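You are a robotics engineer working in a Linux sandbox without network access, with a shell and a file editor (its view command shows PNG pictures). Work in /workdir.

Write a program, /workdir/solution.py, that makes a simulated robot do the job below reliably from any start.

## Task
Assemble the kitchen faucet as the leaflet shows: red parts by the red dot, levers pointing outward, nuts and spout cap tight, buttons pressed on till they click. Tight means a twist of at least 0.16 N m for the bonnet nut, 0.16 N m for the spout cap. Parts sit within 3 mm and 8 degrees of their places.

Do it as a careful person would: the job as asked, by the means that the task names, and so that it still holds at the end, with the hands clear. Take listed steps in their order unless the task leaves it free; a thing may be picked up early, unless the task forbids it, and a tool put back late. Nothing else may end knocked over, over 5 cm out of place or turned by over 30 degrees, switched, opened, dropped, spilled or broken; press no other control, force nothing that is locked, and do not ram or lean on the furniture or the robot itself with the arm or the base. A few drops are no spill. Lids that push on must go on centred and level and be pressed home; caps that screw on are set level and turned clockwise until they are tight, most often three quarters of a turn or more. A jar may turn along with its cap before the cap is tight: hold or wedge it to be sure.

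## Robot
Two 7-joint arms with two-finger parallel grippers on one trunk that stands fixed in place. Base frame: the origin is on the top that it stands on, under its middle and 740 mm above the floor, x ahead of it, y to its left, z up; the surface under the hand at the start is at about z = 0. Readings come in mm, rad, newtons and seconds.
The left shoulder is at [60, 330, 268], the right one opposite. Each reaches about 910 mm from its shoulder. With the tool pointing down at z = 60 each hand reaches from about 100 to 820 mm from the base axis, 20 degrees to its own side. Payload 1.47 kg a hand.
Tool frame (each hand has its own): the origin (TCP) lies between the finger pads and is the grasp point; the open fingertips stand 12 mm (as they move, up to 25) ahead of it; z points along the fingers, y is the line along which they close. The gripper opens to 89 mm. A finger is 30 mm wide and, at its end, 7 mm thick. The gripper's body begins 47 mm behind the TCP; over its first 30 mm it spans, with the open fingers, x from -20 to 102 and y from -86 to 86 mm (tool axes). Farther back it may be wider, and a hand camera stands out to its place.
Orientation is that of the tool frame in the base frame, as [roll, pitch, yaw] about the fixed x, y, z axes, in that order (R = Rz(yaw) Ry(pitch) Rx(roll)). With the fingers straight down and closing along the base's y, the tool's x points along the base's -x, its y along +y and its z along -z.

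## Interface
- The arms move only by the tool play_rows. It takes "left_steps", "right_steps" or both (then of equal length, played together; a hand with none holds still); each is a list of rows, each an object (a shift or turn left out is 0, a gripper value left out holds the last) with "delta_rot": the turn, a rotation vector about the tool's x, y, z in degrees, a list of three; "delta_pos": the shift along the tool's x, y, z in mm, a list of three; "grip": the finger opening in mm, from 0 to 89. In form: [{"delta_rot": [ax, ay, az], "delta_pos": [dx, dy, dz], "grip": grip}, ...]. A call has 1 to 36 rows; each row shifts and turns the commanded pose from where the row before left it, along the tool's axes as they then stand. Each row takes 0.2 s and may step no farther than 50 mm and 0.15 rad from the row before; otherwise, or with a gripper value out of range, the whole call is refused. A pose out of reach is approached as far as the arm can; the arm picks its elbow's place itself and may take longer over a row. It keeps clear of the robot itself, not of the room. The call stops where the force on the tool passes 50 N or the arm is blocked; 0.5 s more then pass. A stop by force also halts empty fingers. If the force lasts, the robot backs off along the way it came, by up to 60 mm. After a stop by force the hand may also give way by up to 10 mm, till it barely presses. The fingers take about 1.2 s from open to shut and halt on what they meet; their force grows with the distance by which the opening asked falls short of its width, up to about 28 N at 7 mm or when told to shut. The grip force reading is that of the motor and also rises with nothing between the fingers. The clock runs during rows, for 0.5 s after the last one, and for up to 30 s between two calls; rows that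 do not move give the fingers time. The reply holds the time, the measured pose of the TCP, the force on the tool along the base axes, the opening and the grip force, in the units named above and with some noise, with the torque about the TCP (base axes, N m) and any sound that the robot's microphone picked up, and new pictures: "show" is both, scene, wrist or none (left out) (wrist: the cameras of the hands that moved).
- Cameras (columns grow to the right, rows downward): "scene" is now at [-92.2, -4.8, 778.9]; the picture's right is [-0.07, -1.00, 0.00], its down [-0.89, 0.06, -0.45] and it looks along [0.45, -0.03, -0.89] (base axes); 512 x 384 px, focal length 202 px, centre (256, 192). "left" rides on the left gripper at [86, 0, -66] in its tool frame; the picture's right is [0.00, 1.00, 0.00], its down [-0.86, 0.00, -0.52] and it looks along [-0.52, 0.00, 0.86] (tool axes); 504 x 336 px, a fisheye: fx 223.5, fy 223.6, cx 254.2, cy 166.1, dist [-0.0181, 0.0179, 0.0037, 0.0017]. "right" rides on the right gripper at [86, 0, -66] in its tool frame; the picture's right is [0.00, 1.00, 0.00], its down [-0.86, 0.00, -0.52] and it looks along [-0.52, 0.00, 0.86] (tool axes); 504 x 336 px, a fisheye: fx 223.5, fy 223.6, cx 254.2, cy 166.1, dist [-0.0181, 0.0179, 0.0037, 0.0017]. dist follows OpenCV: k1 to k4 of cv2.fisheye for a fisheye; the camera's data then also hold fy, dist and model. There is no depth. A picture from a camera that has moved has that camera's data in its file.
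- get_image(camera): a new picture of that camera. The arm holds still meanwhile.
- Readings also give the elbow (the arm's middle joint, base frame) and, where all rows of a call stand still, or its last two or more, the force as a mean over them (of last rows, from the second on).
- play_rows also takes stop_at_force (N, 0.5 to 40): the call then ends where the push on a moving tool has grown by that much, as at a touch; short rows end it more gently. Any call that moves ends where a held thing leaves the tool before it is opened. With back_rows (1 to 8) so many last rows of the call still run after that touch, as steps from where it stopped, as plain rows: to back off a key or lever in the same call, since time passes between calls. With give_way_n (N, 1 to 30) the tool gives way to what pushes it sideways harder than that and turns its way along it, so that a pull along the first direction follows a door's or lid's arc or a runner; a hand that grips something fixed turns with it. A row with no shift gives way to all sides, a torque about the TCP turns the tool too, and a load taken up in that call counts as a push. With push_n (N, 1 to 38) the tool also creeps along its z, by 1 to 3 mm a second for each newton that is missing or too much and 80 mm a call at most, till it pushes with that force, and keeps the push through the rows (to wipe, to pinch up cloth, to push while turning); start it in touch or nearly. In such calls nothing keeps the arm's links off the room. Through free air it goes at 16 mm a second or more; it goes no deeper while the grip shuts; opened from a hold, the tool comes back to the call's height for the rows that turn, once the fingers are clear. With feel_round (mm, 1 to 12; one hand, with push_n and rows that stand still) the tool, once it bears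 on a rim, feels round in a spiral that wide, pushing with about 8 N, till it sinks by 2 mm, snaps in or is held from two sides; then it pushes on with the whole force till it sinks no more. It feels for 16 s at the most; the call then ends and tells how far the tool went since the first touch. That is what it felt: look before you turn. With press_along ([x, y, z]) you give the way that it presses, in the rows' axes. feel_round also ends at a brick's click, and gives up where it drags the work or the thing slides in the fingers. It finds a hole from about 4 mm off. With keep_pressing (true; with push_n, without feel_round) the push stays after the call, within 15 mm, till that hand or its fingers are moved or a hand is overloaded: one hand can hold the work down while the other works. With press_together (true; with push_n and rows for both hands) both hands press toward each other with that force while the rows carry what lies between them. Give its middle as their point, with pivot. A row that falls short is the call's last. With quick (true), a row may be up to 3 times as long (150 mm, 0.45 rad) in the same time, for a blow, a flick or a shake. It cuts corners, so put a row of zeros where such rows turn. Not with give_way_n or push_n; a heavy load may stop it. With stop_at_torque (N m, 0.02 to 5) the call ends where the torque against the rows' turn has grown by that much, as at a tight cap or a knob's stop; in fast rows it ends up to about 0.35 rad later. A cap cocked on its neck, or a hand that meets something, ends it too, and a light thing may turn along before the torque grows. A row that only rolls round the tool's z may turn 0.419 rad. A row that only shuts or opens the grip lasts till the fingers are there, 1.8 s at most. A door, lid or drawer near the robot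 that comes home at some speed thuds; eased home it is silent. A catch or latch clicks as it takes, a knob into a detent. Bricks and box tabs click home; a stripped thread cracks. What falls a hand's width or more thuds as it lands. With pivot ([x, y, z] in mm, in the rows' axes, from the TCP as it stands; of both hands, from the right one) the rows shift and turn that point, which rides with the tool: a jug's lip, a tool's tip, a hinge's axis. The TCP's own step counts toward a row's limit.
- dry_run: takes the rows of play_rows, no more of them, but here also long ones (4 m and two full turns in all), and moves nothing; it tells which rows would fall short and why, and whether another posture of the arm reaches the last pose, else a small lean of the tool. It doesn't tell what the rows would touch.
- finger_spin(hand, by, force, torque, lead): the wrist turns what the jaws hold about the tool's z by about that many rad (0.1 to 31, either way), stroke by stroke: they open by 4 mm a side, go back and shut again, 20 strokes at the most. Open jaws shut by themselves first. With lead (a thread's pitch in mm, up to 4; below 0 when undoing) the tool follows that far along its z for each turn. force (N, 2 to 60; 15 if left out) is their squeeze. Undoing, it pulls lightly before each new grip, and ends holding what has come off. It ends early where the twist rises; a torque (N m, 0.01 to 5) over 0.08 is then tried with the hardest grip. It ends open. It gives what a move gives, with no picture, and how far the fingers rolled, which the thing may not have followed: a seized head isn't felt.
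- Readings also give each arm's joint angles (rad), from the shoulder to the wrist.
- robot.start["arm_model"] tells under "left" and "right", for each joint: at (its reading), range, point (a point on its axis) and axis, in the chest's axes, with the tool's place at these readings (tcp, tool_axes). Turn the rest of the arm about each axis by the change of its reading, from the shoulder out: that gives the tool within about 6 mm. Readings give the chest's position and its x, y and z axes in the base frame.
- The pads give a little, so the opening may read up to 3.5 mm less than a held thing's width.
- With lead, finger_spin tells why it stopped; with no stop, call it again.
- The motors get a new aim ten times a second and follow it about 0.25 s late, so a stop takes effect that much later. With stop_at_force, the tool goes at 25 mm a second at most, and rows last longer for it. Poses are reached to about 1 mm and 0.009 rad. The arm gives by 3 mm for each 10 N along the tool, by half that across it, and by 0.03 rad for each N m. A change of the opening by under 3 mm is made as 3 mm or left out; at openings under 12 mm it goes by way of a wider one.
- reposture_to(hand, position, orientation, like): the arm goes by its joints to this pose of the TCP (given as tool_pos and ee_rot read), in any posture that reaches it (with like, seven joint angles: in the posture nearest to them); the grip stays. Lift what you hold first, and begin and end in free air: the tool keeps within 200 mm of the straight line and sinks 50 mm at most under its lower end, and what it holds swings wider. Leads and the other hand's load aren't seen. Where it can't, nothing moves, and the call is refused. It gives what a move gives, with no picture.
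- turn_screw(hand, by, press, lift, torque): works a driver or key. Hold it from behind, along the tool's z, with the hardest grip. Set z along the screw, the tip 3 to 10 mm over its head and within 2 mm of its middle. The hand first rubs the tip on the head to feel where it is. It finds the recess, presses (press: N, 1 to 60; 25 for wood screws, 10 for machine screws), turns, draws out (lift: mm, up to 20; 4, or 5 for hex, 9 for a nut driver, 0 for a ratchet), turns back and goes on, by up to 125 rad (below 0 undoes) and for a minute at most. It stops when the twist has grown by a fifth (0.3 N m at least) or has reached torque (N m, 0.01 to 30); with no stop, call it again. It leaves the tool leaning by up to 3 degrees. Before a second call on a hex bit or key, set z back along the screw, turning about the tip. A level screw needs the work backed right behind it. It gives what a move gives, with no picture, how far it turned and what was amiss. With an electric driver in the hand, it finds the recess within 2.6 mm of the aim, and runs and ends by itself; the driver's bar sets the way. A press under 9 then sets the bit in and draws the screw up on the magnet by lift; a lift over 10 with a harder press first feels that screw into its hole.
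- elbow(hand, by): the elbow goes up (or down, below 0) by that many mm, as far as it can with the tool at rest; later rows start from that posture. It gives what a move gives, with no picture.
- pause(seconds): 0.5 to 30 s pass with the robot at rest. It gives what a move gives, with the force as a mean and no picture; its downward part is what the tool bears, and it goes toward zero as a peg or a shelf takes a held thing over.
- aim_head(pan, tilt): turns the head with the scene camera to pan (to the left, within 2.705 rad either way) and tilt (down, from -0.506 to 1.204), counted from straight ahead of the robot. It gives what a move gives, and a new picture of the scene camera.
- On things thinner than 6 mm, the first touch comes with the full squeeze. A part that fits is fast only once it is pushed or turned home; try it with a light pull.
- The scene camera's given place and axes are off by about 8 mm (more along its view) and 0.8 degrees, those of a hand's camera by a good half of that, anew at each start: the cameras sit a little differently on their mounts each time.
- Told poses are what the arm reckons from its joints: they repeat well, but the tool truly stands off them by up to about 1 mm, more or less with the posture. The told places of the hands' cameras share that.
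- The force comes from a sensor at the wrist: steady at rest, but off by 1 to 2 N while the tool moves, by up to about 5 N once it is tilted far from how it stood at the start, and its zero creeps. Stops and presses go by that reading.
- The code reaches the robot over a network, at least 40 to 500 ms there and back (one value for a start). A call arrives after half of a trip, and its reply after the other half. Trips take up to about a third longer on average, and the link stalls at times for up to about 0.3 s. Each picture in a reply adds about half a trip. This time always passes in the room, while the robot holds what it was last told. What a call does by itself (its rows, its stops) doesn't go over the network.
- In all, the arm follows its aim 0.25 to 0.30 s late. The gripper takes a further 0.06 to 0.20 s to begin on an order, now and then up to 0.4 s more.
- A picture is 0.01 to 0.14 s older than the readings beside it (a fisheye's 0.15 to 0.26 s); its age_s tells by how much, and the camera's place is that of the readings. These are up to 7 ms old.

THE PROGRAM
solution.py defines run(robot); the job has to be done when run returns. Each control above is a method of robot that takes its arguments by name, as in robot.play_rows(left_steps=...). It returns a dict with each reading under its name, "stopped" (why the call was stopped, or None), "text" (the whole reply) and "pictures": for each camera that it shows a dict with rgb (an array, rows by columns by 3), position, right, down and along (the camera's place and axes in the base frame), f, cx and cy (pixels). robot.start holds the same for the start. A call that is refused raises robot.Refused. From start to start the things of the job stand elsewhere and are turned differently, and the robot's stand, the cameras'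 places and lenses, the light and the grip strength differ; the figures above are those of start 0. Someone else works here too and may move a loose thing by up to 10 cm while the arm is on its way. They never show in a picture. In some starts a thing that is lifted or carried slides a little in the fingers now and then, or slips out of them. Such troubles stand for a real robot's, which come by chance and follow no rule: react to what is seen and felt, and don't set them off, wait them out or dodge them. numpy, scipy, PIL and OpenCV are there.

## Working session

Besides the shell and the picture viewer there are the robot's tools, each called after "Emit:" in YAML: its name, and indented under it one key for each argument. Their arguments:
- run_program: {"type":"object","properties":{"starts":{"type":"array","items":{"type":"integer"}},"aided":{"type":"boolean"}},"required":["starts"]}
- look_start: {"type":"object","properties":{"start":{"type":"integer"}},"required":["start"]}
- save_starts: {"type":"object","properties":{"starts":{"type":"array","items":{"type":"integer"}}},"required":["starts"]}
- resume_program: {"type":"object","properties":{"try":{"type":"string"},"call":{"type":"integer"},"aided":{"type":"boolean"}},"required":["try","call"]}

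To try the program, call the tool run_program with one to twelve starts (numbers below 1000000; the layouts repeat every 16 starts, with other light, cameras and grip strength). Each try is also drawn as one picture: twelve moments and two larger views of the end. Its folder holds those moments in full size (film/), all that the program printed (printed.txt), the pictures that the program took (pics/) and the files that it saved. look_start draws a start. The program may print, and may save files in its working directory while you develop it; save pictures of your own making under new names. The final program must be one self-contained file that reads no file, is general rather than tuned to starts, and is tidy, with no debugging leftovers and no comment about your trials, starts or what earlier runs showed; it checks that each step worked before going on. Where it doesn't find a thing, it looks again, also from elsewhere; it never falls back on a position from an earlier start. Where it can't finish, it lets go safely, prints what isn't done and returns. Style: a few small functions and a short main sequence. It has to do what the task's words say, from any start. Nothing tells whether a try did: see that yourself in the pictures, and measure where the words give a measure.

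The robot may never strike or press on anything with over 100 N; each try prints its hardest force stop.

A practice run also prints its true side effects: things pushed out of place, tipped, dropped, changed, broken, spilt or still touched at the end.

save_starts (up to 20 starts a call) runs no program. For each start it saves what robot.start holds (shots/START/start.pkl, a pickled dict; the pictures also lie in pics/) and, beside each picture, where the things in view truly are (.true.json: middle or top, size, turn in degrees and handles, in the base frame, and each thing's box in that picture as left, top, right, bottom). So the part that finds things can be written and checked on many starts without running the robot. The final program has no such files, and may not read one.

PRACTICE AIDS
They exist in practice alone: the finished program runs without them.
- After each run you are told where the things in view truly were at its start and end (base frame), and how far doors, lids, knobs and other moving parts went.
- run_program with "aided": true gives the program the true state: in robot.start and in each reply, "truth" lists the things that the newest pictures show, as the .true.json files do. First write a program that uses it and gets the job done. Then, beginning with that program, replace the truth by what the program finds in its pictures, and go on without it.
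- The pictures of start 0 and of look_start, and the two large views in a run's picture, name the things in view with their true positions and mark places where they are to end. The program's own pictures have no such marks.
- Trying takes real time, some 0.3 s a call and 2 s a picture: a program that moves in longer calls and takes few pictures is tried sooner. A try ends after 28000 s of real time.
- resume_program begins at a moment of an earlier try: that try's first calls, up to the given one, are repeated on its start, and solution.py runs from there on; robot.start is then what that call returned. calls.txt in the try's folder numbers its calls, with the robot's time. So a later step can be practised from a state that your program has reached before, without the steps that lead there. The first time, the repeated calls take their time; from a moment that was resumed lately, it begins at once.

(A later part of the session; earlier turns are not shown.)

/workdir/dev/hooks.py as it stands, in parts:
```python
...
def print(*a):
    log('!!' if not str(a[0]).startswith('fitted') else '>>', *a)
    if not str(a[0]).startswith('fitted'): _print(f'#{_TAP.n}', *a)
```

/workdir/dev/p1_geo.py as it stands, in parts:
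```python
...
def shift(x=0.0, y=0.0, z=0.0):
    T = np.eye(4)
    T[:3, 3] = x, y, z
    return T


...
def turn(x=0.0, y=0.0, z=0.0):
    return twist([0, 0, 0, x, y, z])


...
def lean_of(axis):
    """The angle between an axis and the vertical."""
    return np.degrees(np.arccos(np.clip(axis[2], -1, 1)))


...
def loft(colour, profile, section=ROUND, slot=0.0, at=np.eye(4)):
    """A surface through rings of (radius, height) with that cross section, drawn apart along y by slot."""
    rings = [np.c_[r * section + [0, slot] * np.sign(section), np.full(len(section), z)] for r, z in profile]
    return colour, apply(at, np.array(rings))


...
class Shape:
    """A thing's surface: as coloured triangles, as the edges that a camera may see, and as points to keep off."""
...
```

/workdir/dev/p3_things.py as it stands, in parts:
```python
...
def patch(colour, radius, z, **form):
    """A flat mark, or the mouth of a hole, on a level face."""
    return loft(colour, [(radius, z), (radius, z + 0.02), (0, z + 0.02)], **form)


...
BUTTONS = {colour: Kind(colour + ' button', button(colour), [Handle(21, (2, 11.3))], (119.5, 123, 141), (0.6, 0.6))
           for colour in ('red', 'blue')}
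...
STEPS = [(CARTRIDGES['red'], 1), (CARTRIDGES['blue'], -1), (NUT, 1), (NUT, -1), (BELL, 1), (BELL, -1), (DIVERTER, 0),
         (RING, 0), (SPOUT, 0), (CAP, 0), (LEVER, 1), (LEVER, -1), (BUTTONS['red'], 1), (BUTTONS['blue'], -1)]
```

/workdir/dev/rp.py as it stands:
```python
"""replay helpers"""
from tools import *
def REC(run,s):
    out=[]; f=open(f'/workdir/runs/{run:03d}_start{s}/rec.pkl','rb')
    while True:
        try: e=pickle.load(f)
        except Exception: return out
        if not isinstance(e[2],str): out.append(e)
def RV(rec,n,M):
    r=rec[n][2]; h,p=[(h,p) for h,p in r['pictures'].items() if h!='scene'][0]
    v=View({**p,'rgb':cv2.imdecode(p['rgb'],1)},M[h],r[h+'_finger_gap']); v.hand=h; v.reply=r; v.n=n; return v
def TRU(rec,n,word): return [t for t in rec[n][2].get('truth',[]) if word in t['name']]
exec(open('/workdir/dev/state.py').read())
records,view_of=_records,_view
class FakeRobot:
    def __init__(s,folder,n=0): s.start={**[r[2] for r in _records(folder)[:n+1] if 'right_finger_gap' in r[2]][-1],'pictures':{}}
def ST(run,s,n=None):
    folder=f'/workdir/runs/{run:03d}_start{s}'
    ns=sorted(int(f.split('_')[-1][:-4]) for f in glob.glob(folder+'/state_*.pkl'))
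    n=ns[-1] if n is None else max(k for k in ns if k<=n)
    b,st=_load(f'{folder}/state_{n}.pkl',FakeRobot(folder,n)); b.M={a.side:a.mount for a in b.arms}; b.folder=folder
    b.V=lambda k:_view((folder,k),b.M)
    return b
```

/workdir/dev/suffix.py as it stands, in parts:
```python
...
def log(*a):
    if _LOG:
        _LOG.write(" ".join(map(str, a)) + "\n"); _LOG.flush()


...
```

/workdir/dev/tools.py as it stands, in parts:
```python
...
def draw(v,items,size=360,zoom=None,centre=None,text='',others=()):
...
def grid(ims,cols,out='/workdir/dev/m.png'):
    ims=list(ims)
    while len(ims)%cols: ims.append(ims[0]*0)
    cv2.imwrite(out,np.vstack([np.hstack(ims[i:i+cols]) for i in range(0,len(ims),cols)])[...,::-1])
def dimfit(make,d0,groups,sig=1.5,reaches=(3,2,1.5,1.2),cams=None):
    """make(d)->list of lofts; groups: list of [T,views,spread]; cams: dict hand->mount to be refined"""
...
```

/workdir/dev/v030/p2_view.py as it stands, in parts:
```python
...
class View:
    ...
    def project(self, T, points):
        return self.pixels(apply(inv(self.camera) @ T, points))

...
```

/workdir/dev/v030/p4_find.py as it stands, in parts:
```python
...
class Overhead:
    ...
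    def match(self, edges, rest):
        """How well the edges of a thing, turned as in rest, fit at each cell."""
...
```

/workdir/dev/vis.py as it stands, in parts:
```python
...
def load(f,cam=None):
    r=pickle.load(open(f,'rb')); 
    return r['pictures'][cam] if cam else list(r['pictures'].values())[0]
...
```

```bash
cd /workdir; dev/sm 032 4006 "FIT red button after call 646" "ZZZZ" 200 | head -150
```

```text
======== FIT red button after call 646
 = search red button [ 141.7 -630. ] [ 461.7 -310. ] views 4
 19 [0.61, 0.96] red button at [ 295.8 -465.4 8.4] yaw 6 lean 91 truth [296.0, -464.0, 10.0] yaw -173.0 tilt 90 err [-0.2 -1.4 -1.6]
 = approach right square False handle 0 open 39 polar [-32.5 281.7 27.5 47.3 38.2 309.4] part in tool [-5.7 0. 29. ] lean 30
 = sight red button at [ 297.8 -463.7 10.4] yaw 8 lean 89 truth [296.0, -464.0, 10.0] yaw -173.0 tilt 90 err [1.8 0.3 0.4] merit 0.74
#668 t=1393 R close_on>squeeze>grip 1 p=[ 301. -479.1 30.6] yaw=100 F=[-0.4 -0.6 -0.2] Tz=-0.17 g=19.6 
 = check_hold held [-2.6 -0. 25.5] lean 40.7 moved [-0. 4.9 1.5 10.7 -0. 0. ] merit 0.55 red button at [ 303.5 -498.3 40.1] yaw 8 lean 100 truth [304.0, -498.0, 36.0] yaw -175.0 tilt 85 err [-0.5 -0.3
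 = put_down red button at [ 302.4 -470.1 12.6] yaw -120 lean 24 truth [299.0, -469.0, 10.0] yaw 81.0 tilt 160 err [ 3.4 -1.1 2.6] foot 2.5 polar [-30. 292.4 30.3 0.2 16.8 180.1]
======== FIT red button after call 676
 = search red button [ 142.4 -630.1] [ 462.4 -310.1] views 4
 39 [0.81, 0.98] red button at [ 302.6 -470.4 4.6] yaw 6 lean 176 truth [303.0, -470.0, 6.0] yaw 85.0 tilt 180 err [-0.4 -0.4 -1.4]
 = approach right square True handle 0 open 39 polar [-30. 280.6 27.3 -0. 0. 180.1] part in tool [ 0. -0. 27.3] lean 0
 = sight red button at [ 302.4 -470.8 6.5] yaw 0 lean 0 truth [303.0, -470.0, 6.0] yaw 85.0 tilt 180 err [-0.6 -0.8 0.5] merit 0.78
#695 t=1452 R close_on>squeeze>grip 1 p=[ 302.7 -470.4 27.3] yaw=-30 F=[-0.7 -1.4 0. ] Tz=0.01 g=20.7 
 = check_hold held [-0. 0. 26.9] lean 0.0 moved [-0.4 0.2 0. -0. -0. 0. ] merit 0.52 red button at [ 301.9 -470.2 51.3] yaw -0 lean 0 truth [303.0, -471.0, 51.0] yaw 84.0 tilt 180 err [-1.1 0.8 0.3]
 = check_hold held [-0.4 0. 26.9] lean 0.0 moved [-0.3 0.1 0. -0. -0. 0. ] merit 0.46 red button at [400.6 51.6 147.1] yaw 75 lean 0 truth [402.0, 52.0, 147.0] yaw 160.0 tilt 180 err [-1.4 -0.4 0.1]
 = check_hold held [-0.5 0.1 26.9] lean 0.0 moved [-0.1 0. 0. -0. -0. 0. ] merit 0.46 red button at [400.6 52.7 148.1] yaw 75 lean 0 truth [402.0, 53.0, 148.0] yaw 160.0 tilt 180 err [-1.4 -0.3 0.1]
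 = lower False above goal [ 1.7 -0.8 3.3]
 = check_hold held [-0.5 0.1 26.9] lean 0.0 moved [-0. -0. 0. 0. 0. -0.] merit 0.45 red button at [400.9 50.5 142.2] yaw 75 lean 1 truth [402.0, 50.0, 142.0] yaw 159.0 tilt 179 err [-1.1 0.5 0.2]
 = check_hold held [-0.4 0.1 26.9] lean 0.0 moved [ 0. -0.1 -0. 0. 0. -0. ] merit 0.47 red button at [401.3 52.6 147.7] yaw 75 lean 0 truth [402.0, 52.0, 147.0] yaw 159.0 tilt 179 err [-0.7 0.6 0.7]
 = lower False above goal [ 1.3 -1. 3.7]
 = check_hold held [-0.4 0.2 26.9] lean 0.0 moved [-0. -0. 0. 0. 0. 0.] merit 0.47 red button at [401.9 50.8 142.2] yaw 75 lean 0 truth [403.0, 51.0, 142.0] yaw 159.0 tilt 179 err [-1.1 -0.2 0.2]
 = check_hold held [-0.4 0.2 26.9] lean 0.0 moved [-0. -0. 0. 0. 0. -0.] merit 0.50 red button at [401.1 52.7 147.6] yaw 75 lean 0 truth [402.0, 53.0, 147.0] yaw 159.0 tilt 179 err [-0.9 -0.3 0.6]
 = lower False above goal [ 0.3 -1.5 3.6]
!! the red button does not go in
 = put_down red button at [ 303.9 -470.3 6.8] yaw 0 lean 0 truth [305.0, -471.0, 7.0] yaw 84.0 tilt 179 err [-1.1 0.7 -0.2] foot 0.3 polar [-29.9 281.8 27.2 -0.3 0. 179.9]
======== FIT red button after call 729
 = search red button [ 143.9 -630.3] [ 463.9 -310.3] views 4
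 41 [0.84, 0.98] red button at [ 303.6 -471.8 4.1] yaw 0 lean 178 truth [304.0, -472.0, 6.0] yaw 83.0 tilt 180 err [-0.4 0.2 -1.9]
 = approach right square True handle 0 open 39 polar [-30.2 281.8 27.3 -0. 0. 210.1] part in tool [ 0. 0. 27.3] lean 0
 = sight red button at [ 303.7 -472.6 6.5] yaw -0 lean 0 truth [304.0, -472.0, 6.0] yaw 83.0 tilt 180 err [-0.3 -0.6 0.5] merit 0.78
#748 t=1637 R close_on>squeeze>grip 1 p=[ 304.9 -473.1 27.1] yaw=0 F=[-0.5 -1.3 -0.5] Tz=0.02 g=20.7 
 = check_hold held [-1.3 0. 26.9] lean 0.0 moved [-0.5 -0. 0. -0. -0. 0. ] merit 0.45 red button at [ 303.4 -473. 51.9] yaw 0 lean 0 truth [304.0, -474.0, 52.0] yaw 83.0 tilt 180 err [-0.6 1. -0.1]
 = check_hold held [-1.7 0.1 26.9] lean 0.0 moved [-0.5 -0. 0. -0. -0. 0. ] merit 0.46 red button at [401. 52. 146.6] yaw 45 lean 1 truth [402.0, 52.0, 146.0] yaw 128.0 tilt 180 err [-1. -0. 0.6]
 = lower False above goal [ 1.3 -1. 3.5]
 = check_hold held [-1.8 0.1 26.9] lean 0.0 moved [-0.1 -0. 0. 0. 0. 0. ] merit 0.43 red button at [400.5 50.7 142.2] yaw 45 lean 0 truth [402.0, 51.0, 142.0] yaw 128.0 tilt 180 err [-1.5 -0.3 0.2]
 = check_hold held [-1.8 0.1 26.9] lean 0.0 moved [-0. -0. 0. 0. 0. 0.] merit 0.46 red button at [401.8 52. 147.4] yaw 45 lean 0 truth [403.0, 52.0, 147.0] yaw 127.0 tilt 179 err [-1.2 0. 0.4]
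 = lower False above goal [ 0.6 -1.4 3.6]
 = check_hold held [-1.8 0.1 26.9] lean 0.0 moved [-0. -0. 0. -0. 0. 0.] merit 0.48 red button at [401. 49.5 141.8] yaw 45 lean 0 truth [402.0, 50.0, 141.0] yaw 127.0 tilt 179 err [-1. -0.5 0.8]
 = check_hold held [-1.8 0.2 26.9] lean 0.0 moved [ 0. -0. 0. -0. 0. -0.] merit 0.46 red button at [401.8 52.6 147.7] yaw 45 lean 0 truth [403.0, 53.0, 147.0] yaw 128.0 tilt 179 err [-1.2 -0.4 0.7]
 = lower False above goal [ 0.9 -1. 3.6]
!! the red button does not go in
 = put_down red button at [ 303.5 -470. 6.9] yaw -30 lean 0 truth [305.0, -471.0, 6.0] yaw 53.0 tilt 179 err [-1.5 1. 0.9] foot 0.4 polar [-29.9 282.6 27.3 -0.1 -0.1 180. ]
======== FIT red button after call 780
 = search red button [ 143.5 -630. ] [ 463.5 -310. ] views 4
 39 [0.82, 0.98] red button at [ 307.3 -465.6 4.8] yaw -1 lean 177 truth [308.0, -465.0, 6.0] yaw 52.0 tilt 180 err [-0.7 -0.6 -1.2]
 = approach left square False handle 0 open 39 polar [-72.1 820.9 28. -32.5 -47.3 146.1] part in tool [-6.2 -0. 21.6] lean 120
 = sight red button at [ 309.6 -465.9 4.5] yaw -4 lean 177 truth [308.0, -465.0, 6.0] yaw 52.0 tilt 180 err [ 1.6 -0.9 -1.5] merit 0.81
#802 t=1840 L close_on>squeeze>grip 1 p=[ 313.2 -453.1 28.4] yaw=-108 F=[-1. -0.2 1.1] Tz=0.1 g=20.7 
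 = check_hold held [-7. 0. 21.4] lean 120.0 moved [ 0. -0.1 0.2 -0. -0. 0. ] merit 0.63 red button at [ 319.1 -434. 31. ] yaw -4 lean 177 truth [318.0, -434.0, 33.0] yaw 52.0 tilt 180 err [ 1.1 -0. -2
 = put_down red button at [240.7 115.1 14.6] yaw 116 lean 96 truth [242.0, 116.0, 16.0] yaw 138.0 tilt 99 err [-1.3 -0.9 -1.4] foot 3.8 polar [-45.8 287.2 31.9 -22.7 7.9 250.4]
======== FIT red button after call 811
 = search red button [ 80.7 -44.9] [400.7 275.1] views 4
 20 [0.65, 0.94] red button at [241.7 118.5 9.7] yaw -73 lean 82 truth [243.0, 118.0, 10.0] yaw 101.0 tilt 85 err [-1.3 0.5 -0.3]
 = approach left square False handle 0 open 39 polar [-47.8 283.5 32.3 -31.5 15.9 250. ] part in tool [ 3.2 0. 26.3] lean 60
 = sight red button at [242.4 118.1 9.2] yaw -70 lean 86 truth [243.0, 118.0, 10.0] yaw 101.0 tilt 85 err [-0.6 0.1 -0.8] merit 0.78
 = approach left square False handle 0 open 39 polar [-51.1 279.1 32.9 26.3 -3.2 248.5] part in tool [ 2.8 -0. 28.3] lean 60
 = sight red button at [243.5 118.1 9.3] yaw -66 lean 83 truth [243.0, 118.0, 10.0] yaw 101.0 tilt 85 err [ 0.5 0.1 -0.7] merit 0.60
#842 t=1932 L close_on>squeeze>grip 1 p=[238.4 109.3 33.2] yaw=17 F=[ 0.8 -0.2 -0.7] Tz=0.04 g=20.7 
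 = check_hold held [ 2.7 -0. 28.9] lean 60.1 moved [-0.1 -0.2 0.5 0.1 -0. 0. ] merit 0.66 red button at [232. 105.1 50.1] yaw -66 lean 83 truth [232.0, 105.0, 51.0] yaw 103.0 tilt 86 err [-0. 0.1 -0.9
 = put_down red button at [200.5 88.1 11.4] yaw -32 lean 24 truth [200.0, 88.0, 11.0] yaw 79.0 tilt 27 err [0.5 0.1 0.4] foot 1.3 polar [-56.4 276. 30.6 -34.9 -6.8 281.1]
======== FIT red button after call 850
 = search red button [ 40.5 -71.9] [360.5 248.1] views 4
 32 [0.71, 0.98] red button at [205.4 91.6 2.7] yaw -2 lean 178 truth [206.0, 91.0, 6.0] yaw 71.0 tilt 0 err [-0.6 0.6 -3.3]
 = approach left square False handle 0 open 39 polar [-58.6 279.4 27.4 -0.6 -0.8 177.8] part in tool [ 0. -0. 18.] lean 180
 = sight red button at [206.1 91.4 2.8] yaw -2 lean 178 truth [206.0, 91.0, 6.0] yaw 71.0 tilt 0 err [ 0.1 0.4 -3.2] merit 0.66
#877 t=2021 L close_on>squeeze>grip 1 p=[206.5 91.7 28. ] yaw=-62 F=[ 0.5 -0.7 -0.3] Tz=-0.01 g=21.3 
 = check_hold held [-0.7 0. 18.5] lean 180.0 moved [-0.2 -0.3 -0. 0. -0. -0. ] merit 0.44 red button at [205.9 92.8 47.4] yaw -2 lean 178 truth [206.0, 92.0, 51.0] yaw 71.0 tilt 0 err [-0.1 0.8 -3.6]
 = put_down red button at [199.8 87.6 14.7] yaw 97 lean 136 truth [202.0, 89.0, 16.0] yaw 153.0 tilt 45 err [-2.2 -1.4 -1.3] foot 4.1 polar [-56.4 280.4 32.2 -43.7 2.8 266.4]
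======== FIT red button after call 885
 = search red button [ 39.8 -72.4] [359.8 247.6] views 4
 33 [0.72, 0.98] red button at [190.2 81.7 3.1] yaw 2 lean 177 truth [191.0, 81.0, 6.0] yaw 165.0 tilt 0 err [-0.8 0.7 -2.9]
 = approach left square False handle 0 open 39 polar [-61.8 282.2 27.8 4.8 -2.5 240.8] part in tool [-4.8 0. 18.2] lean 170
 = sight red button at [190.8 80.9 2.3] yaw 1 lean 178 truth [191.0, 81.0, 6.0] yaw 165.0 tilt 0 err [-0.2 -0.1 -3.7] merit 0.69
#912 t=2112 L close_on>squeeze>grip 1 p=[192.4 81.3 28.3] yaw=1 F=[ 0.4 -0.8 -0.1] Tz=0.01 g=20.7 
 = check_hold held [-4.5 0. 19. ] lean 170.0 moved [-0.5 0. 0. 0. -0. 0. ] merit 0.46 red button at [185.7 81.9 46.3] yaw 1 lean 178 truth [186.0, 82.0, 50.0] yaw 165.0 tilt 0 err [-0.3 -0.1 -3.7]
 = put_down red button at [199.5 86.8 15.8] yaw 30 lean 128 truth [202.0, 89.0, 18.0] yaw -173.0 tilt 50 err [-2.5 -2.2 -2.2] foot 4.8 polar [-55.9 281.1 30.9 -41.8 3.3 265.8]
======== FIT red button after call 920
 = search red button [ 39.5 -73.2] [359.5 246.8] views 4
 31 [0.69, 0.98] red button at [189.4 84.9 3.2] yaw 2 lean 177 truth [189.0, 85.0, 6.0] yaw 180.0 tilt 0 err [ 0.4 -0.1 -2.8]
 = approach left square False handle 0 open 39 polar [-62.2 277. 27.5 -0.4 0.1 162.9] part in tool [ 0. -0. 18.] lean 180
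 = sight red button at [190. 85.3 3.5] yaw -11 lean 179 truth [189.0, 85.0, 6.0] yaw 180.0 tilt 0 err [ 1. 0.3 -2.5] merit 0.66
#944 t=2203 L close_on>squeeze>grip 1 p=[189.1 84.8 28.4] yaw=-86 F=[ 0.4 -0.7 0. ] Tz=0.0 g=20.7 
 = check_hold held [-0.8 0. 18.3] lean 180.0 moved [-0.1 -0.3 -0. 0. -0. 0. ] merit 0.46 red button at [188.7 86.2 48.3] yaw -11 lean 179 truth [188.0, 85.0, 51.0] yaw 179.0 tilt 0 err [ 0.7 1.2 -2.7]
 = put_down red button at [200. 86.9 15.4] yaw 124 lean 136 truth [201.0, 88.0, 17.0] yaw -48.0 tilt 45 err [-1. -1.1 -1.6] foot 4.9 polar [-56.5 276.5 32.7 -43. -8.7 281.6]
======== FIT red button after call 952
 = search red button [ 40. -73.1] [360. 246.9] views 4
 32 [0.71, 0.97] red button at [193. 83.7 2.9] yaw -0 lean 175 truth [193.0, 83.0, 6.0] yaw -53.0 tilt 0 err [-0. 0.7 -3.1]
 = approach left square False handle 0 open 39 polar [-61.8 279. 27. 1.2 -2.5 203.3] part in tool [ 0. -0. 18.] lean 180
 = sight red button at [193.2 83.2 2.5] yaw 7 lean 179 truth [193.0, 83.0, 6.0] yaw -53.0 tilt 0 err [ 0.2 0.2 -3.5] merit 0.67
#979 t=2295 L close_on>squeeze>grip 1 p=[193. 83.9 26.7] yaw=-38 F=[ 0.5 -0.5 0. ] Tz=0.0 g=20.7 
 = check_hold held [-0.3 0. 17.5] lean 180.0 moved [-0.5 -0.5 -0. 0. -0. 0. ] merit 0.35 red button at [192.9 84.5 47.6] yaw 7 lean 179 truth [193.0, 84.0, 51.0] yaw -53.0 tilt 0 err [-0.1 0.5 -3.4]
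 = put_down red button at [199.5 86.9 15.1] yaw 99 lean 136 truth [201.0, 89.0, 17.0] yaw 24.0 tilt 45 err [-1.5 -2.1 -1.9] foot 4.5 polar [-56.8 276.4 32.1 -42.9 -9. 281.8]
======== FIT red button after call 987
 = search red button [ 39.5 -73.1] [359.5 246.9] views 4
 33 [0.71, 0.98] red button at [191. 86.7 2.9] yaw -4 lean 176 truth [191.0, 86.0, 6.0] yaw 11.0 tilt 0 err [-0. 0.7 -3.1]
 = approach right square False handle 0 open 39 polar [ 71.1 439.7 29.7 45.3 13.6 287.2] part in tool [-6.9 0. 22. ] lean 130
 = sight red button at [188.5 87.6 3.2] yaw -7 lean 178 truth [191.0, 86.0, 6.0] yaw 11.0 tilt 0 err [-2.5 1.6 -2.8] merit 0.76
#1012 t=2384 R close_on>squeeze>grip 1 p=[200.3 84.5 29.1] yaw=175 F=[-0.8 -0.7 -0.4] Tz=-0.04 g=20.7 
 = check_hold held [-7.4 0. 21.5] lean 130.0 moved [ 0.1 -0. 0.1 0. 0. 0. ] merit 0.48 red button at [218.4 83. 33.6] yaw -7 lean 178 truth [221.0, 82.0, 37.0] yaw 11.0 tilt 0 err [-2.6 1. -3.4]
 = put_down red button at [ 300.9 -470.2 13.5] yaw 121 lean 104 truth [303.0, -474.0, 15.0] yaw 170.0 tilt 75 err [-2.1 3.8 -1.5] foot 2.3 polar [-32.3 298.2 31.3 12.1 22.7 152.3]
======== FIT red button after call 1021
 = search red button [ 140.9 -630.2] [ 460.9 -310.2] views 4
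 20 [0.58, 0.82] red button at [ 302.6 -477.5 6.5] yaw 0 lean 0 truth [303.0, -478.0, 10.0] yaw -152.0 tilt 90 err [-0.4 0.5 -3.5]
 = approach right square False handle 0 open 39 polar [-32.3 290. 31.7 17.9 25.4 149.7] part in tool [ 0.2 0. 26.3] lean 60
 = sight red button at [ 301.5 -476.6 10. ] yaw -153 lean 91 truth [303.0, -478.0, 10.0] yaw -152.0 tilt 90 err [-1.5 1.4 -0. ] merit 0.67
 = approach right square False handle 0 open 39 polar [-30. 276.3 32.1 -15.1 -14.8 148.3] part in tool [ 6.2 -0. 26. ] lean 70
 = sight red button at [ 301.6 -477.4 9.9] yaw -154 lean 92 truth [303.0, -478.0, 10.0] yaw -152.0 tilt 90 err [-1.4 0.6 -0.1] merit 0.62
#1047 t=2460 R close_on>squeeze>grip 1 p=[ 299.8 -468.4 32.9] yaw=-62 F=[-1.1 -1.4 -0.7] Tz=0.13 g=20.7 
 = check_hold held [ 5.2 0. 26.8] lean 70.0 moved [ 0. -0.1 0.5 -0. -0. -0. ] merit 0.49 red button at [ 297.9 -461.9 52.1] yaw -154 lean 92 truth [299.0, -463.0, 52.0] yaw -152.0 tilt 90 err [-1.1 1.
 = put_down red button at [ 301.7 -469.8 12.4] yaw -150 lean 32 truth [302.0, -471.0, 12.0] yaw -102.0 tilt 150 err [-0.3 1.2 0.4] foot 1.4 polar [-31.6 293.1 31.2 17.8 33.4 151.6]
======== FIT red button after call 1055
 = search red button [ 141.7 -629.8] [ 461.7 -309.8] views 4
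 41 [0.84, 0.99] red button at [ 301.4 -472.8 4. ] yaw 1 lean 176 truth [302.0, -473.0, 6.0] yaw -97.0 tilt 180 err [-0.6 0.2 -2. ]
 = approach right square True handle 0 open 39 polar [-30.5 280.8 27.3 0. 0. 120.6] part in tool [ 0. -0. 27.3] lean 0
 = sight red button at [ 300.3 -472.2 6.5] yaw 0 lean 0 truth [302.0, -473.0, 6.0] yaw -97.0 tilt 180 err [-1.7 0.8 0.5] merit 0.77
#1074 t=2520 R close_on>squeeze>grip 1 p=[ 301.2 -472.7 28. ] yaw=-90 F=[-1.1 -1. -0.7] Tz=0.0 g=20.7 
 = check_hold held [-0.8 0. 27.9] lean 0.0 moved [-0. 0.6 0. -0. -0. -0. ] merit 0.49 red button at [ 300.7 -471.5 51.4] yaw -0 lean 0 truth [301.0, -472.0, 52.0] yaw -98.0 tilt 180 err [-0.3 0.5 -0.6
 = check_hold held [-0.9 0.1 27.9] lean 0.0 moved [-0. 0.1 0. -0. -0. -0. ] merit 0.41 red button at [399.2 51.7 148.9] yaw 135 lean 0 truth [400.0, 51.0, 149.0] yaw 38.0 tilt 180 err [-0.8 0.7 -0.1]
 = check_hold held [-1.2 0.1 27.9] lean 0.0 moved [-0. 0.3 0. 0. -0. -0. ] merit 0.48 red button at [401.5 52.4 147.9] yaw 135 lean 0 truth [402.0, 52.0, 148.0] yaw 37.0 tilt 180 err [-0.5 0.4 -0.1]
 = lower False above goal [ 0.8 -1.1 2.6]
 = check_hold held [-1.5 0.1 27.9] lean 0.0 moved [-0. 0.3 0. 0. 0. 0. ] merit 0.45 red button at [400.7 49.8 142.8] yaw 135 lean 0 truth [402.0, 50.0, 143.0] yaw 35.0 tilt 178 err [-1.3 -0.2 -0.2]
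 = check_hold held [-1.6 0.1 27.9] lean 0.0 moved [-0. 0.1 0. 0. -0. 0. ] merit 0.47 red button at [401.6 52. 147.7] yaw 135 lean 0 truth [403.0, 52.0, 148.0] yaw 35.0 tilt 178 err [-1.4 -0. -0.3]
 = lower False above goal [ 0.5 -1.2 2.9]
 = check_hold held [-1.9 0.2 27.8] lean 0.0 moved [-0. 0.3 0. 0. -0. 0. ] merit 0.46 red button at [401. 48.5 142.8] yaw 135 lean 1 truth [402.0, 49.0, 143.0] yaw 33.0 tilt 179 err [-1. -0.5 -0.2]
 = check_hold held [-2. 0.2 27.8] lean 0.1 moved [-0. 0.1 0. 0. -0. -0. ] merit 0.49 red button at [401.5 52.3 147.8] yaw 135 lean 1 truth [403.0, 53.0, 148.0] yaw 33.0 tilt 179 err [-1.5 -0.7 -0.2]
 = lower False above goal [0.6 0.7 2.6]
!! the red button does not go in
 = put_down red button at [ 301.2 -470.6 6. ] yaw 60 lean 0 truth [303.0, -472.0, 7.0] yaw -42.0 tilt 178 err [-1.8 1.4 -1. ] foot -0.6 polar [-30.2 281.1 27.4 -0.3 -0.2 180.1]
======== FIT red button after call 1108
 = search red button [ 141.2 -630.6] [ 461.2 -310.6] views 4
 41 [0.83, 0.98] red button at [ 298.2 -477.9 4.5] yaw 4 lean 177 
 = approach right square False handle 0 open 39 polar [-34.8 277.2 28. 56.8 -11.3 260.1] part in tool [-6.2 0. 21.6] lean 120
 = sight red button at [ 301.3 -476.7 5.1] yaw 7 lean 176 merit 0.83
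#1127 t=2706 R close_on>squeeze>grip 1 p=[ 290.2 -490. 27.4] yaw=56 F=[-0.9 -0.6 -0.8] Tz=-0.17 g=21.3 
 = check_hold held [-1.6 -0. 17.5] lean 115.0 moved [-1.5 1.5 -6.4 -3.6 -3.6 0. ] merit 0.53 red button at [ 276.7 -506.4 34.3] yaw 7 lean 177 truth [277.0, -507.0, 29.0] yaw -42.0 tilt 180 err [-0.3 
 = put_down red button at [ 302.3 -469.2 21.2] yaw 178 lean 72 truth [301.0, -465.0, 22.0] yaw -166.0 tilt 74 err [ 1.3 -4.2 -0.8] foot 9.3 polar [-32.5 293.4 30.9 28.9 31.7 137.8]
======== FIT red button after call 1135
 = search red button [ 142.3 -629.2] [ 462.3 -309.2] views 4
 21 [0.61, 0.83] red button at [ 297.7 -421.8 9.1] yaw -7 lean 38 truth [298.0, -425.0, 10.0] yaw 170.0 tilt 85 err [-0.3 3.2 -0.9]
 = approach right square False handle 0 open 39 polar [-19.3 253.2 30.3 -43.5 -9.5 102.1] part in tool [-3.9 0. 26.6] lean 50
 = sight red button at [ 296.3 -425.5 7.9] yaw 172 lean 95 truth [298.0, -425.0, 10.0] yaw 170.0 tilt 85 err [-1.7 -0.5 -2.1] merit 0.43
#1154 t=2770 R close_on>squeeze>grip 1 p=[ 298.9 -416.6 30.1] yaw=-94 F=[-1.3 -1.2 -0.9] Tz=0.19 g=20.4 
 = check_hold held [-0.9 0. 22.2] lean 51.4 moved [ 0. 5.1 0.7 1.4 -0. -0. ] merit 0.57 red button at [ 301.9 -396.6 46.5] yaw 171 lean 96 truth [302.0, -397.0, 44.0] yaw 170.0 tilt 87 err [-0.1 0.4 2
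 = put_down red button at [ 301. -469.6 15.3] yaw -120 lean 32 truth [300.0, -469.0, 14.0] yaw -110.0 tilt 151 err [ 1. -0.6 1.3] foot 4.3 polar [-30.1 290.1 30.4 0. 19.3 180. ]
!! not done: red button, blue button
!! cpu 489 mem 351 calls 1164
```

```bash
cd /workdir/dev; cat tools.py; cat t51.py; grep -n "look_around>.*look\|sight>look" ../runs/032_start4006/log.txt | awk '{print $1}' | sed 's/.*#//' | tr '\n' ' '
```

```text
import pickle,glob,time,sys
for f in ('p1_geo','p2_view','p3_things','p4_find','p5_arm','p6_bench','p7_take','p8_fit'): exec(open(f'/workdir/dev/{f}.py').read())
np.set_printoptions(precision=2,suppress=True,linewidth=200)
def mount(x): return twist(np.r_[x[:3],np.degrees(np.array(x[3:])/100)])
M0=pickle.load(open('/workdir/dev/M0.pkl','rb'))
def LV(f,M=M0):
    r=pickle.load(open(f if f[0]=='/' else f'/workdir/runs/{f}.pkl','rb')); h,p=list(r['pictures'].items())[0]
    v=View(p,M[h],r.get(h+'_finger_gap',89)); v.hand=h; v.reply=r; return v
def draw(v,items,size=360,zoom=None,centre=None,text='',others=()):
    pts=[v.project(T,v.outline(s,T,others)[:,0]) for s,T in items]
    allp=np.concatenate(pts) if pts else np.zeros((0,2))
    if centre is None: centre=(allp.min(0)+allp.max(0))/2 if len(allp) else np.array([252,168])
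    if zoom is None: zoom=min(8,np.min(size/(np.ptp(allp,axis=0)+16))) if len(allp) else 1
    w,h=(size,size) if np.isscalar(size) else size
    A=np.array([[-zoom,0,w/2+zoom*centre[0]],[0,-zoom,h/2+zoom*centre[1]]])
    im=cv2.warpAffine(np.ascontiguousarray(v.picture['rgb']),A,(w,h),flags=cv2.INTER_CUBIC)
    for u in allp@A[:,:2].T+A[:,2]: cv2.circle(im,(int(u[0]*16),int(u[1]*16)),12,(0,255,0),-1,cv2.LINE_AA,4)
    cv2.putText(im,text,(3,14),0,0.45,(255,255,0),1)
    return im
def grid(ims,cols,out='/workdir/dev/m.png'):
    ims=list(ims)
    while len(ims)%cols: ims.append(ims[0]*0)
    cv2.imwrite(out,np.vstack([np.hstack(ims[i:i+cols]) for i in range(0,len(ims),cols)])[...,::-1])
def dimfit(make,d0,groups,sig=1.5,reaches=(3,2,1.5,1.2),cams=None):
    """make(d)->list of lofts; groups: list of [T,views,spread]; cams: dict hand->mount to be refined"""
    keys=list(d0); d=dict(d0); keys=[k for k in keys if not k.startswith('_')]
    for reach in reaches:
        S=Shape(*make(d)); rows=[]
        dS=[]
        for k in keys:
            dS.append(Shape(*make({**d,k:d[k]+1e-5})).edges)
            if dS[-1].shape!=S.edges.shape: dS[-1]=Shape(*make({**d,k:d[k]-1e-5})).edges; dS[-1]=2*S.edges-dS[-1]
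        D=np.array([(e[:,0]-S.edges[:,0])/1e-5 for e in dS]).reshape(len(keys),-1,3)
        from scipy.spatial import cKDTree
        tree=cKDTree(S.edges[:,:2].reshape(-1,6))
        obs=[]
        for g,(T,views,spread) in enumerate(groups):
            for v in views:
                e=v.outline(S,T); idx=tree.query(e.reshape(-1,6))[1]
                obs.append((g,v,e,D[:,idx],nearest_edges(v,T,e,reach)))
        nk=len(keys); hands=list(cams or [])
        base={h:cams[h].copy() for h in hands}
        def poses(x): return [shift(*T[:3,3])@twist(x[nk+6*g:nk+6*g+6]*np.array(s))@shift(*-T[:3,3])@T for g,(T,_,s) in enumerate(groups)]
        def f(x):
            Ts=poses(x); out=[x*0.3]
            for i,h in enumerate(hands): cams[h][:]=base[h]@twist(x[len(x)-6*i-6:len(x)-6*i]*[3,3,3,.5,.5,.5])
            for g,v,e,Dg,(uv,n,w) in obs:
                m=((v.project(Ts[g],e[:,0]+np.tensordot(x[:nk]*sig,Dg,1))-uv)*n).sum(1)
                out.append(m*np.sqrt(w/(1+abs(m)*4/reach)**1.5))
            return np.concatenate(out)
        x=least_squares(f,np.zeros(nk+6*len(groups)+6*len(hands)),max_nfev=10).x; f(x)
        for k,dx in zip(keys,x): d[k]+=dx*sig
        for g,T in zip(groups,poses(x)): g[0]=T
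    print({k:round(float(v),2) for k,v in d.items()})
    return Shape(*make(d))
def rundir(s): return f'/workdir/runs/{"007" if s<4 else "008"}_start{s}/'
def SV(s):
    M={'left':np.eye(4),'right':np.eye(4)}
    return [LV(rundir(s)+f'sv_{h}{i}.pkl',M) for h in ('right','left') for i in range(7)]
def TR(s): return [t for k,t in sorted(pickle.load(open(rundir(s)+'truth.pkl','rb')).items(),key=lambda kv:kv[0][1][1])]
def CV(s):
    F,a,b=pickle.load(open(f'/workdir/dev/cal{s}.pkl','rb')); M={'right':a,'left':b}
    return F,[LV(rundir(s)+f'sv_{h}{i}.pkl',M) for h in ('right','left') for i in range(7)],M
from rp import *
import re
def lastlooks(run,s,upto,n=4):
    L=open(f'/workdir/runs/{run:03d}_start{s}/log.txt').read().split('\n')
    ks=[int(re.match(r'#(\d+)',x)[1]) for x in L if x.startswith('#') and "'show'" in x]
    return [k for k in ks if k<=upto][-n:]
if __name__=='__main__':
  ims=[]
  for run,s,n,kind in (30,3022,711,LEVER),(30,3012,919,BUTTONS['blue']),(30,3011,389,NUT):
    b=ST(run,s,n); p=b.unsure[-1]; print(s,p.middle,lean_of(p.pose[:3,2]),heading(p.pose[:3,2]))
    for k in lastlooks(run,s,n): ims.append(draw(b.V(k),[(p.shape,p.pose)],300,zoom=2.2,text=f'{s} {k}'))
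    seat=b.faucet.pose@b.seat(*b.todo[0]); t0=time.time()
    G=list(islice(grasps(b,p,seat),400)); print(len(G),time.time()-t0,[(g.arm.side,kind.handles.index(g.handle),np.round(g.arm.polar(p.pose@g.grip)).tolist()) for g in G[:4]])
  grid(ims,4)
85 89 110 114 136 190 205 206 209 212 215 222 237 238 241 244 247 251 306 329 332 333 336 339 342 349 375 396 421 434 435 438 441 444 448 478 533 556 569 570 573 576 579 584 608 621 622 625 628 631 635 648 649 652 655 658 665 678 679 682 685 688 692 731 732 735 738 741 745 782 783 786 789 792 799 815 816 819 822 825 835 839 854 855 858 861 864 874 889 890 893 896 899 909 924 925 928 931 934 941 956 957 960 963 966 976 991 992 995 998 1001 1009 1023 1024 1027 1030 1033 1037 1044 1057 1058 1061 1064 1067 1071 1110 1111 1114 1117 1120 1124 1137 1138 1141 1144 1147 1151 
```

```bash
cd /workdir/dev; cat > t55.py <<'E'
from rp import *
b=ST(32,4006,619)
S=BUTTONS['red'].shape
ims=[]
for ks,c in (((622,625,628,631,635),(302,-456,6)),((679,682,685,688,692),(303,-470,6)),((855,858,861,864,874),(206,91,6)),((649,652,655,658,665),(296,-464,10))):
    for k in ks:
        v=b.V(k); ims.append(draw(v,[],230,zoom=7,centre=v.project(shift(*c),np.zeros((1,3)))[0],text=str(k)))
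grid(ims,5)
E
python3 t55.py
```

```text
(no output)
```

View /workdir/dev/m.png

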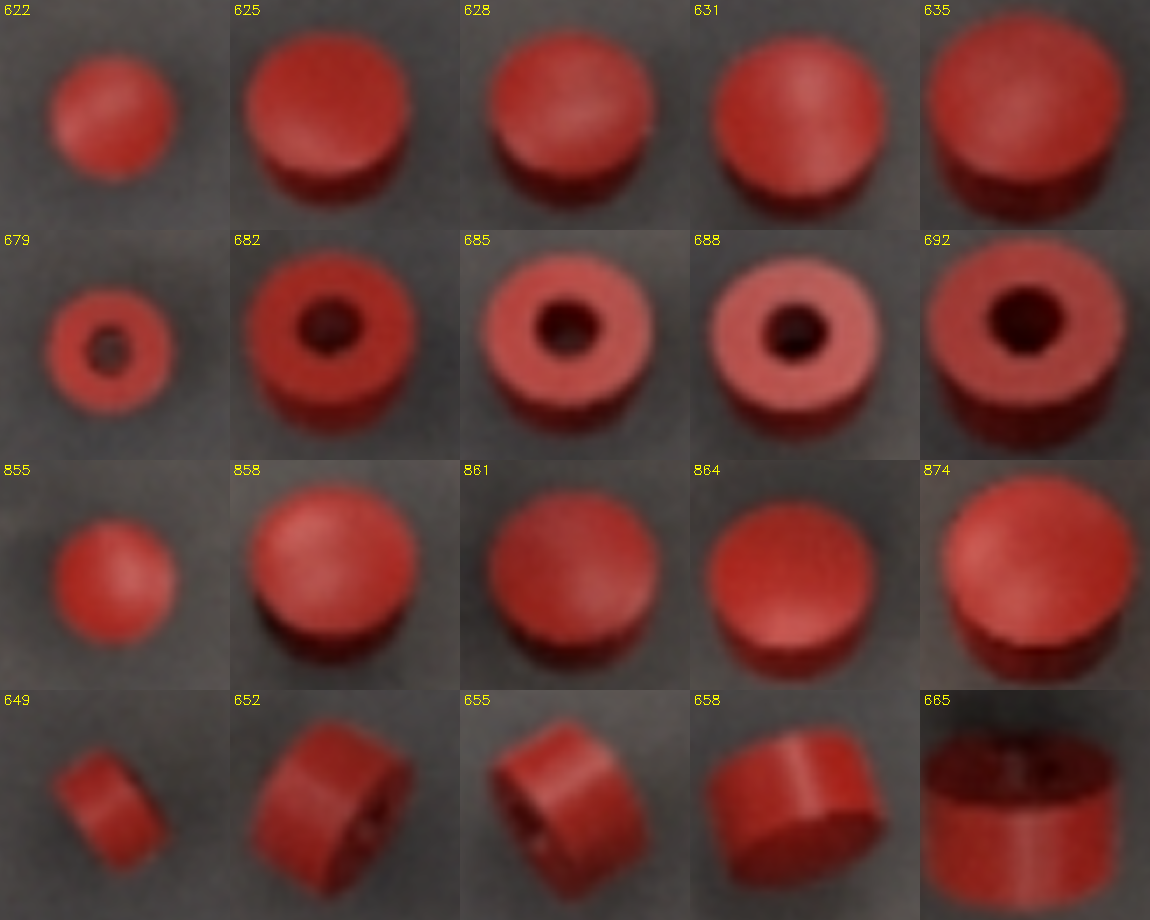

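```bash
cd /workdir/dev; nproc; free -g | head -2; cat > t56.py <<'E'
from rp import *
b=ST(32,4006,619)
def make(d): return [loft('red', [(0, 0), (d['r'], 0), (d['r'], d['h']), (d['r']*0.6, d['h']+(d['_H']-d['h'])*0.64), (0, d['_H'])]), patch('', d['hole'], 0, at=turn(x=180))]
d0=dict(r=10.5,h=9.5,_H=12,hole=3.8)
S=Shape(*make(d0))
up=lambda c: shift(c[0],c[1],0)
dn=lambda c: shift(c[0],c[1],12)@turn(x=180)
for name,groups in dict(up=[[up((302,-456)),[b.V(k) for k in (622,625,628,631,635)],[2,2,0,0,0,0]],[up((206,91)),[b.V(k) for k in (855,858,861,864,874)],[2,2,0,0,0,0]]],
   upfree=[[up((302,-456)),[b.V(k) for k in (622,625,628,631,635)],[2,2,2,0,0,0]],[up((206,91)),[b.V(k) for k in (855,858,861,864,874)],[2,2,2,0,0,0]]],
   dn=[[dn((303,-470)),[b.V(k) for k in (679,682,685,688,692)],[2,2,2,3,3,0]]]).items():
    print(name); S=dimfit(make,d0,groups); print([ (g[0][:3,3],lean_of(g[0][:3,2])) for g in groups])
E
python3 t56.py; python3 - <<'E'
import json,glob
for f in sorted(glob.glob('/workdir/shots/0/pics/*.true.json'))[:1]:
    for t in json.load(open(f)) if isinstance(json.load(open(f)),list) else json.load(open(f))['things']: print(t)
E
```

```text
2
               total        used        free      shared  buff/cache   available
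Mem:               3           0           2           0           0           3
up
{'r': 10.71, 'h': 9.71, '_H': 12.0, 'hole': 3.8}
[(array([ 301.74, -456.5 ,    0.  ]), np.float64(0.0)), (array([206.26,  91.37,   0.  ]), np.float64(0.0))]
upfree
{'r': 10.69, 'h': 10.28, '_H': 12.0, 'hole': 3.8}
[(array([ 301.77, -456.53,   -0.35]), np.float64(0.0)), (array([206.19,  91.35,  -0.71]), np.float64(0.0))]
dn
{'r': 10.57, 'h': 11.02, '_H': 12.0, 'hole': 4.11}
[(array([ 303.14, -471.14,   12.34]), np.float64(177.36248436421508))]
{'name': 'hot cartridge', 'centre': [476.0, 135.0, 30.0], 'size': [24.0, 24.0, 60.0], 'yaw': 133.0, 'tilt': 0, 'foot_top_z': [0.0, 60.0], 'box': [235, 138, 247, 155]}
{'name': 'bell cover', 'centre': [268.0, 302.0, 20.0], 'size': [51.0, 51.0, 40.0], 'yaw': 67.0, 'tilt': 0, 'foot_top_z': [0.0, 40.0], 'box': [309, 35, 341, 64]}
{'name': 'lever handle', 'centre': [186.0, -110.0, 8.0], 'size': [79.0, 26.0, 16.0], 'yaw': -4.0, 'tilt': 0, 'foot_top_z': [0.0, 16.0], 'box': [107, 0, 138, 44]}
{'name': 'cold cartridge', 'centre': [489.0, -53.0, 30.0], 'size': [24.0, 24.0, 60.0], 'yaw': -104.0, 'tilt': 0, 'foot_top_z': [0.0, 60.0], 'box': [154, 144, 168, 160]}
{'name': 'bell cover', 'centre': [506.0, 253.0, 20.0], 'size': [51.0, 51.0, 40.0], 'yaw': 169.0, 'tilt': 0, 'foot_top_z': [0.0, 40.0], 'box': [282, 142, 306, 169]}
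{'name': 'lever handle', 'centre': [145.0, -169.0, 8.0], 'size': [79.0, 26.0, 16.0], 'yaw': -169.0, 'tilt': 0, 'foot_top_z': [0.0, 16.0], 'box': [82, -12, 120, 35]}
{'name': 'spray diverter', 'centre': [419.0, 362.0, 14.0], 'size': [19.0, 19.0, 27.0], 'yaw': -9.0, 'tilt': 0, 'foot_top_z': [0.0, 28.0], 'box': [340, 116, 351, 127]}
{'name': 'bearing ring', 'centre': [342.0, 343.0, 5.0], 'size': [43.0, 43.0, 9.0], 'yaw': 91.0, 'tilt': 0, 'foot_top_z': [0.0, 9.0], 'box': [328, 74, 351, 97]}
{'name': 'swivel spout', 'centre': [375.0, -396.0, 29.0], 'size': [40.0, 182.0, 87.0], 'yaw': 144.0, 'tilt': 15, 'foot_top_z': [-37.0, 95.0], 'box': [22, 86, 80, 146]}
{'name': 'bonnet nut', 'centre': [173.0, 4.0, 8.0], 'size': [34.0, 39.0, 15.0], 'yaw': -149.0, 'tilt': 0, 'foot_top_z': [0.0, 15.0], 'box': [158, -6, 184, 18]}
{'name': 'hot button', 'centre': [202.0, -262.0, 6.0], 'size': [21.0, 21.0, 13.0], 'yaw': 75.0, 'tilt': 0, 'foot_top_z': [0.0, 13.0], 'box': [68, 38, 80, 51]}
{'name': 'bonnet nut', 'centre': [299.0, 65.0, 8.0], 'size': [34.0, 39.0, 15.0], 'yaw': 24.0, 'tilt': 0, 'foot_top_z': [0.0, 15.0], 'box': [194, 53, 213, 73]}
{'name': 'cold button', 'centre': [178.0, -219.0, 6.0], 'size': [21.0, 21.0, 13.0], 'yaw': -17.0, 'tilt': 0, 'foot_top_z': [0.0, 13.0], 'box': [78, 24, 92, 38]}
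{'name': 'spout cap', 'centre': [339.0, -264.0, 16.0], 'size': [40.0, 40.0, 32.0], 'yaw': 27.0, 'tilt': 0, 'foot_top_z': [0.0, 32.0], 'box': [70, 88, 92, 110]}
{'name': 'leaflet', 'centre': [654.0, -36.0, 133.0], 'size': [420.0, 193.0, 265.0], 'yaw': -83.0, 'tilt': 0, 'foot_top_z': [0.0, 265.0], 'box': [80, 164, 263, 308]}
```

```bash
cd /workdir; for d in runs/0[12][0-9]_* runs/03*; do n=$(grep -c '= search ' $d/log.txt 2>/dev/null); s=$(ls $d/state_* 2>/dev/null | wc -l); t=$(grep -c 'truth' $d/log.txt 2>/dev/null); [ "${n:-0}" -gt 0 ] && echo -n "$(basename $d):$n/$s/$t "; done; du -sh runs; df -h /workdir | tail -1
```

```text
024_start11:17/24/195 024_start14:26/28/206 026_start1:2/16/99 026_start10:4/18/110 026_start11:11/23/152 026_start14:9/23/151 026_start2:6/20/130 026_start7:11/25/157 028_start2000:20/20/141 028_start2002:4/18/115 028_start2003:4/18/115 028_start2006:6/20/127 028_start2011:9/21/144 028_start2012:14/28/218 028_start2013:9/23/151 028_start2015:4/18/113 029_start2000:6/20/126 029_start2001:2/16/95 029_start2007:6/20/125 029_start2010:9/23/145 029_start2012:6/20/131 029_start2013:8/22/145 030_start3008:13/24/120 030_start3011:53/21/374 030_start3012:20/30/179 030_start3014:19/33/141 030_start3017:14/28/184 030_start3022:24/33/207 031_start3011:7/8/51 032_start4000:6/20/125 032_start4001:2/16/96 032_start4002:4/18/114 032_start4003:4/18/110 032_start4004:4/18/115 032_start4005:9/23/157 032_start4006:20/33/236 032_start4007:4/18/113 5.8G	runs
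/dev/vda        252G  7.3G   74G   9% /
```

```bash
cd /workdir/dev; cat > episodes.py <<'E'
"""collects the close searches of aided runs, with the truth"""
from rp import *
import re,os
KINDS={k.name:k for k,_ in STEPS}
def tname(name): return ({'red':'hot','blue':'cold'}.get(name.split()[0],'')+' '+name.split()[-1]).split()
def collect():
    out=[]
    for folder in sorted(glob.glob('/workdir/runs/0[2-9][0-9]_start*')):
        if not os.path.exists(folder+'/log.txt') or not glob.glob(folder+'/state_*'): continue
        state,ks=None,[]
        for x in open(folder+'/log.txt'):
            m=re.match(r'=+ FIT .* after call (\d+)',x)
            if m: state=int(m[1])
            if x.startswith('#') and "'show'" in x and 'look_around' in x:
                if 'overlook' in x: ks=[]
                ks.append(int(x[1:].split()[0]))
            m=re.match(r'  = search \[.*?\] (.*?) \[(.*?)\] \[(.*?)\] views (\d+)',x)
            if m and state is not None and int(m[4])<=4 and ks:
                lo,hi=(np.array(m[i].split(),float) for i in (2,3)); c=(lo+hi)/2; ks=ks[-int(m[4]):]
                rec=records(folder); T=[t for k in ks for t in rec[k][2].get('truth',[]) if all(w in t['name'] for w in tname(m[1]))]
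                T=[t for t in T if max(abs(np.array(t['centre'][:2])-c))<160]
                T=list({tuple(np.round(np.array(t['centre'])/8)):t for t in T}.values())
                if 'truth' in rec[ks[0]][2]: out.append(dict(folder=folder,state=state,ks=list(ks),kind=m[1],c=c,truth=T))
                ks=[]
        records.__defaults__[0].clear()
    return out
if __name__=='__main__':
    E=collect(); pickle.dump(E,open('episodes.pkl','wb')); print(len(E))
    from collections import Counter
    print(Counter((e['kind'],tuple(sorted(int(round(t['tilt']/45)*45) for t in e['truth']))) for e in E).most_common())
E
time python3 episodes.py
```

```text
241
[(('lever', (0,)), 37), (('red button', (0,)), 31), (('bell', (0,)), 27), (('blue button', (0,)), 20), (('nut', (0,)), 14), (('blue cartridge', (0,)), 13), (('lever', ()), 12), (('spout', (0, 90)), 10), (('cap', (0,)), 10), (('ring', (0,)), 8), (('lever', (0, 0)), 8), (('nut', (0, 0)), 7), (('bell', ()), 7), (('nut', (90,)), 5), (('diverter', (0,)), 4), (('red cartridge', (0,)), 4), (('red button', (90,)), 4), (('red button', (180,)), 4), (('lever', (90,)), 3), (('diverter', (90,)), 2), (('spout', (90,)), 2), (('spout', (0,)), 2), (('lever', (180,)), 2), (('bell', (0, 0)), 1), (('bell', (180,)), 1), (('bell', (90,)), 1), (('nut', (180,)), 1), (('red button', ()), 1)]
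real	0m6.025s
user	0m3.447s
sys	0m0.665s
```

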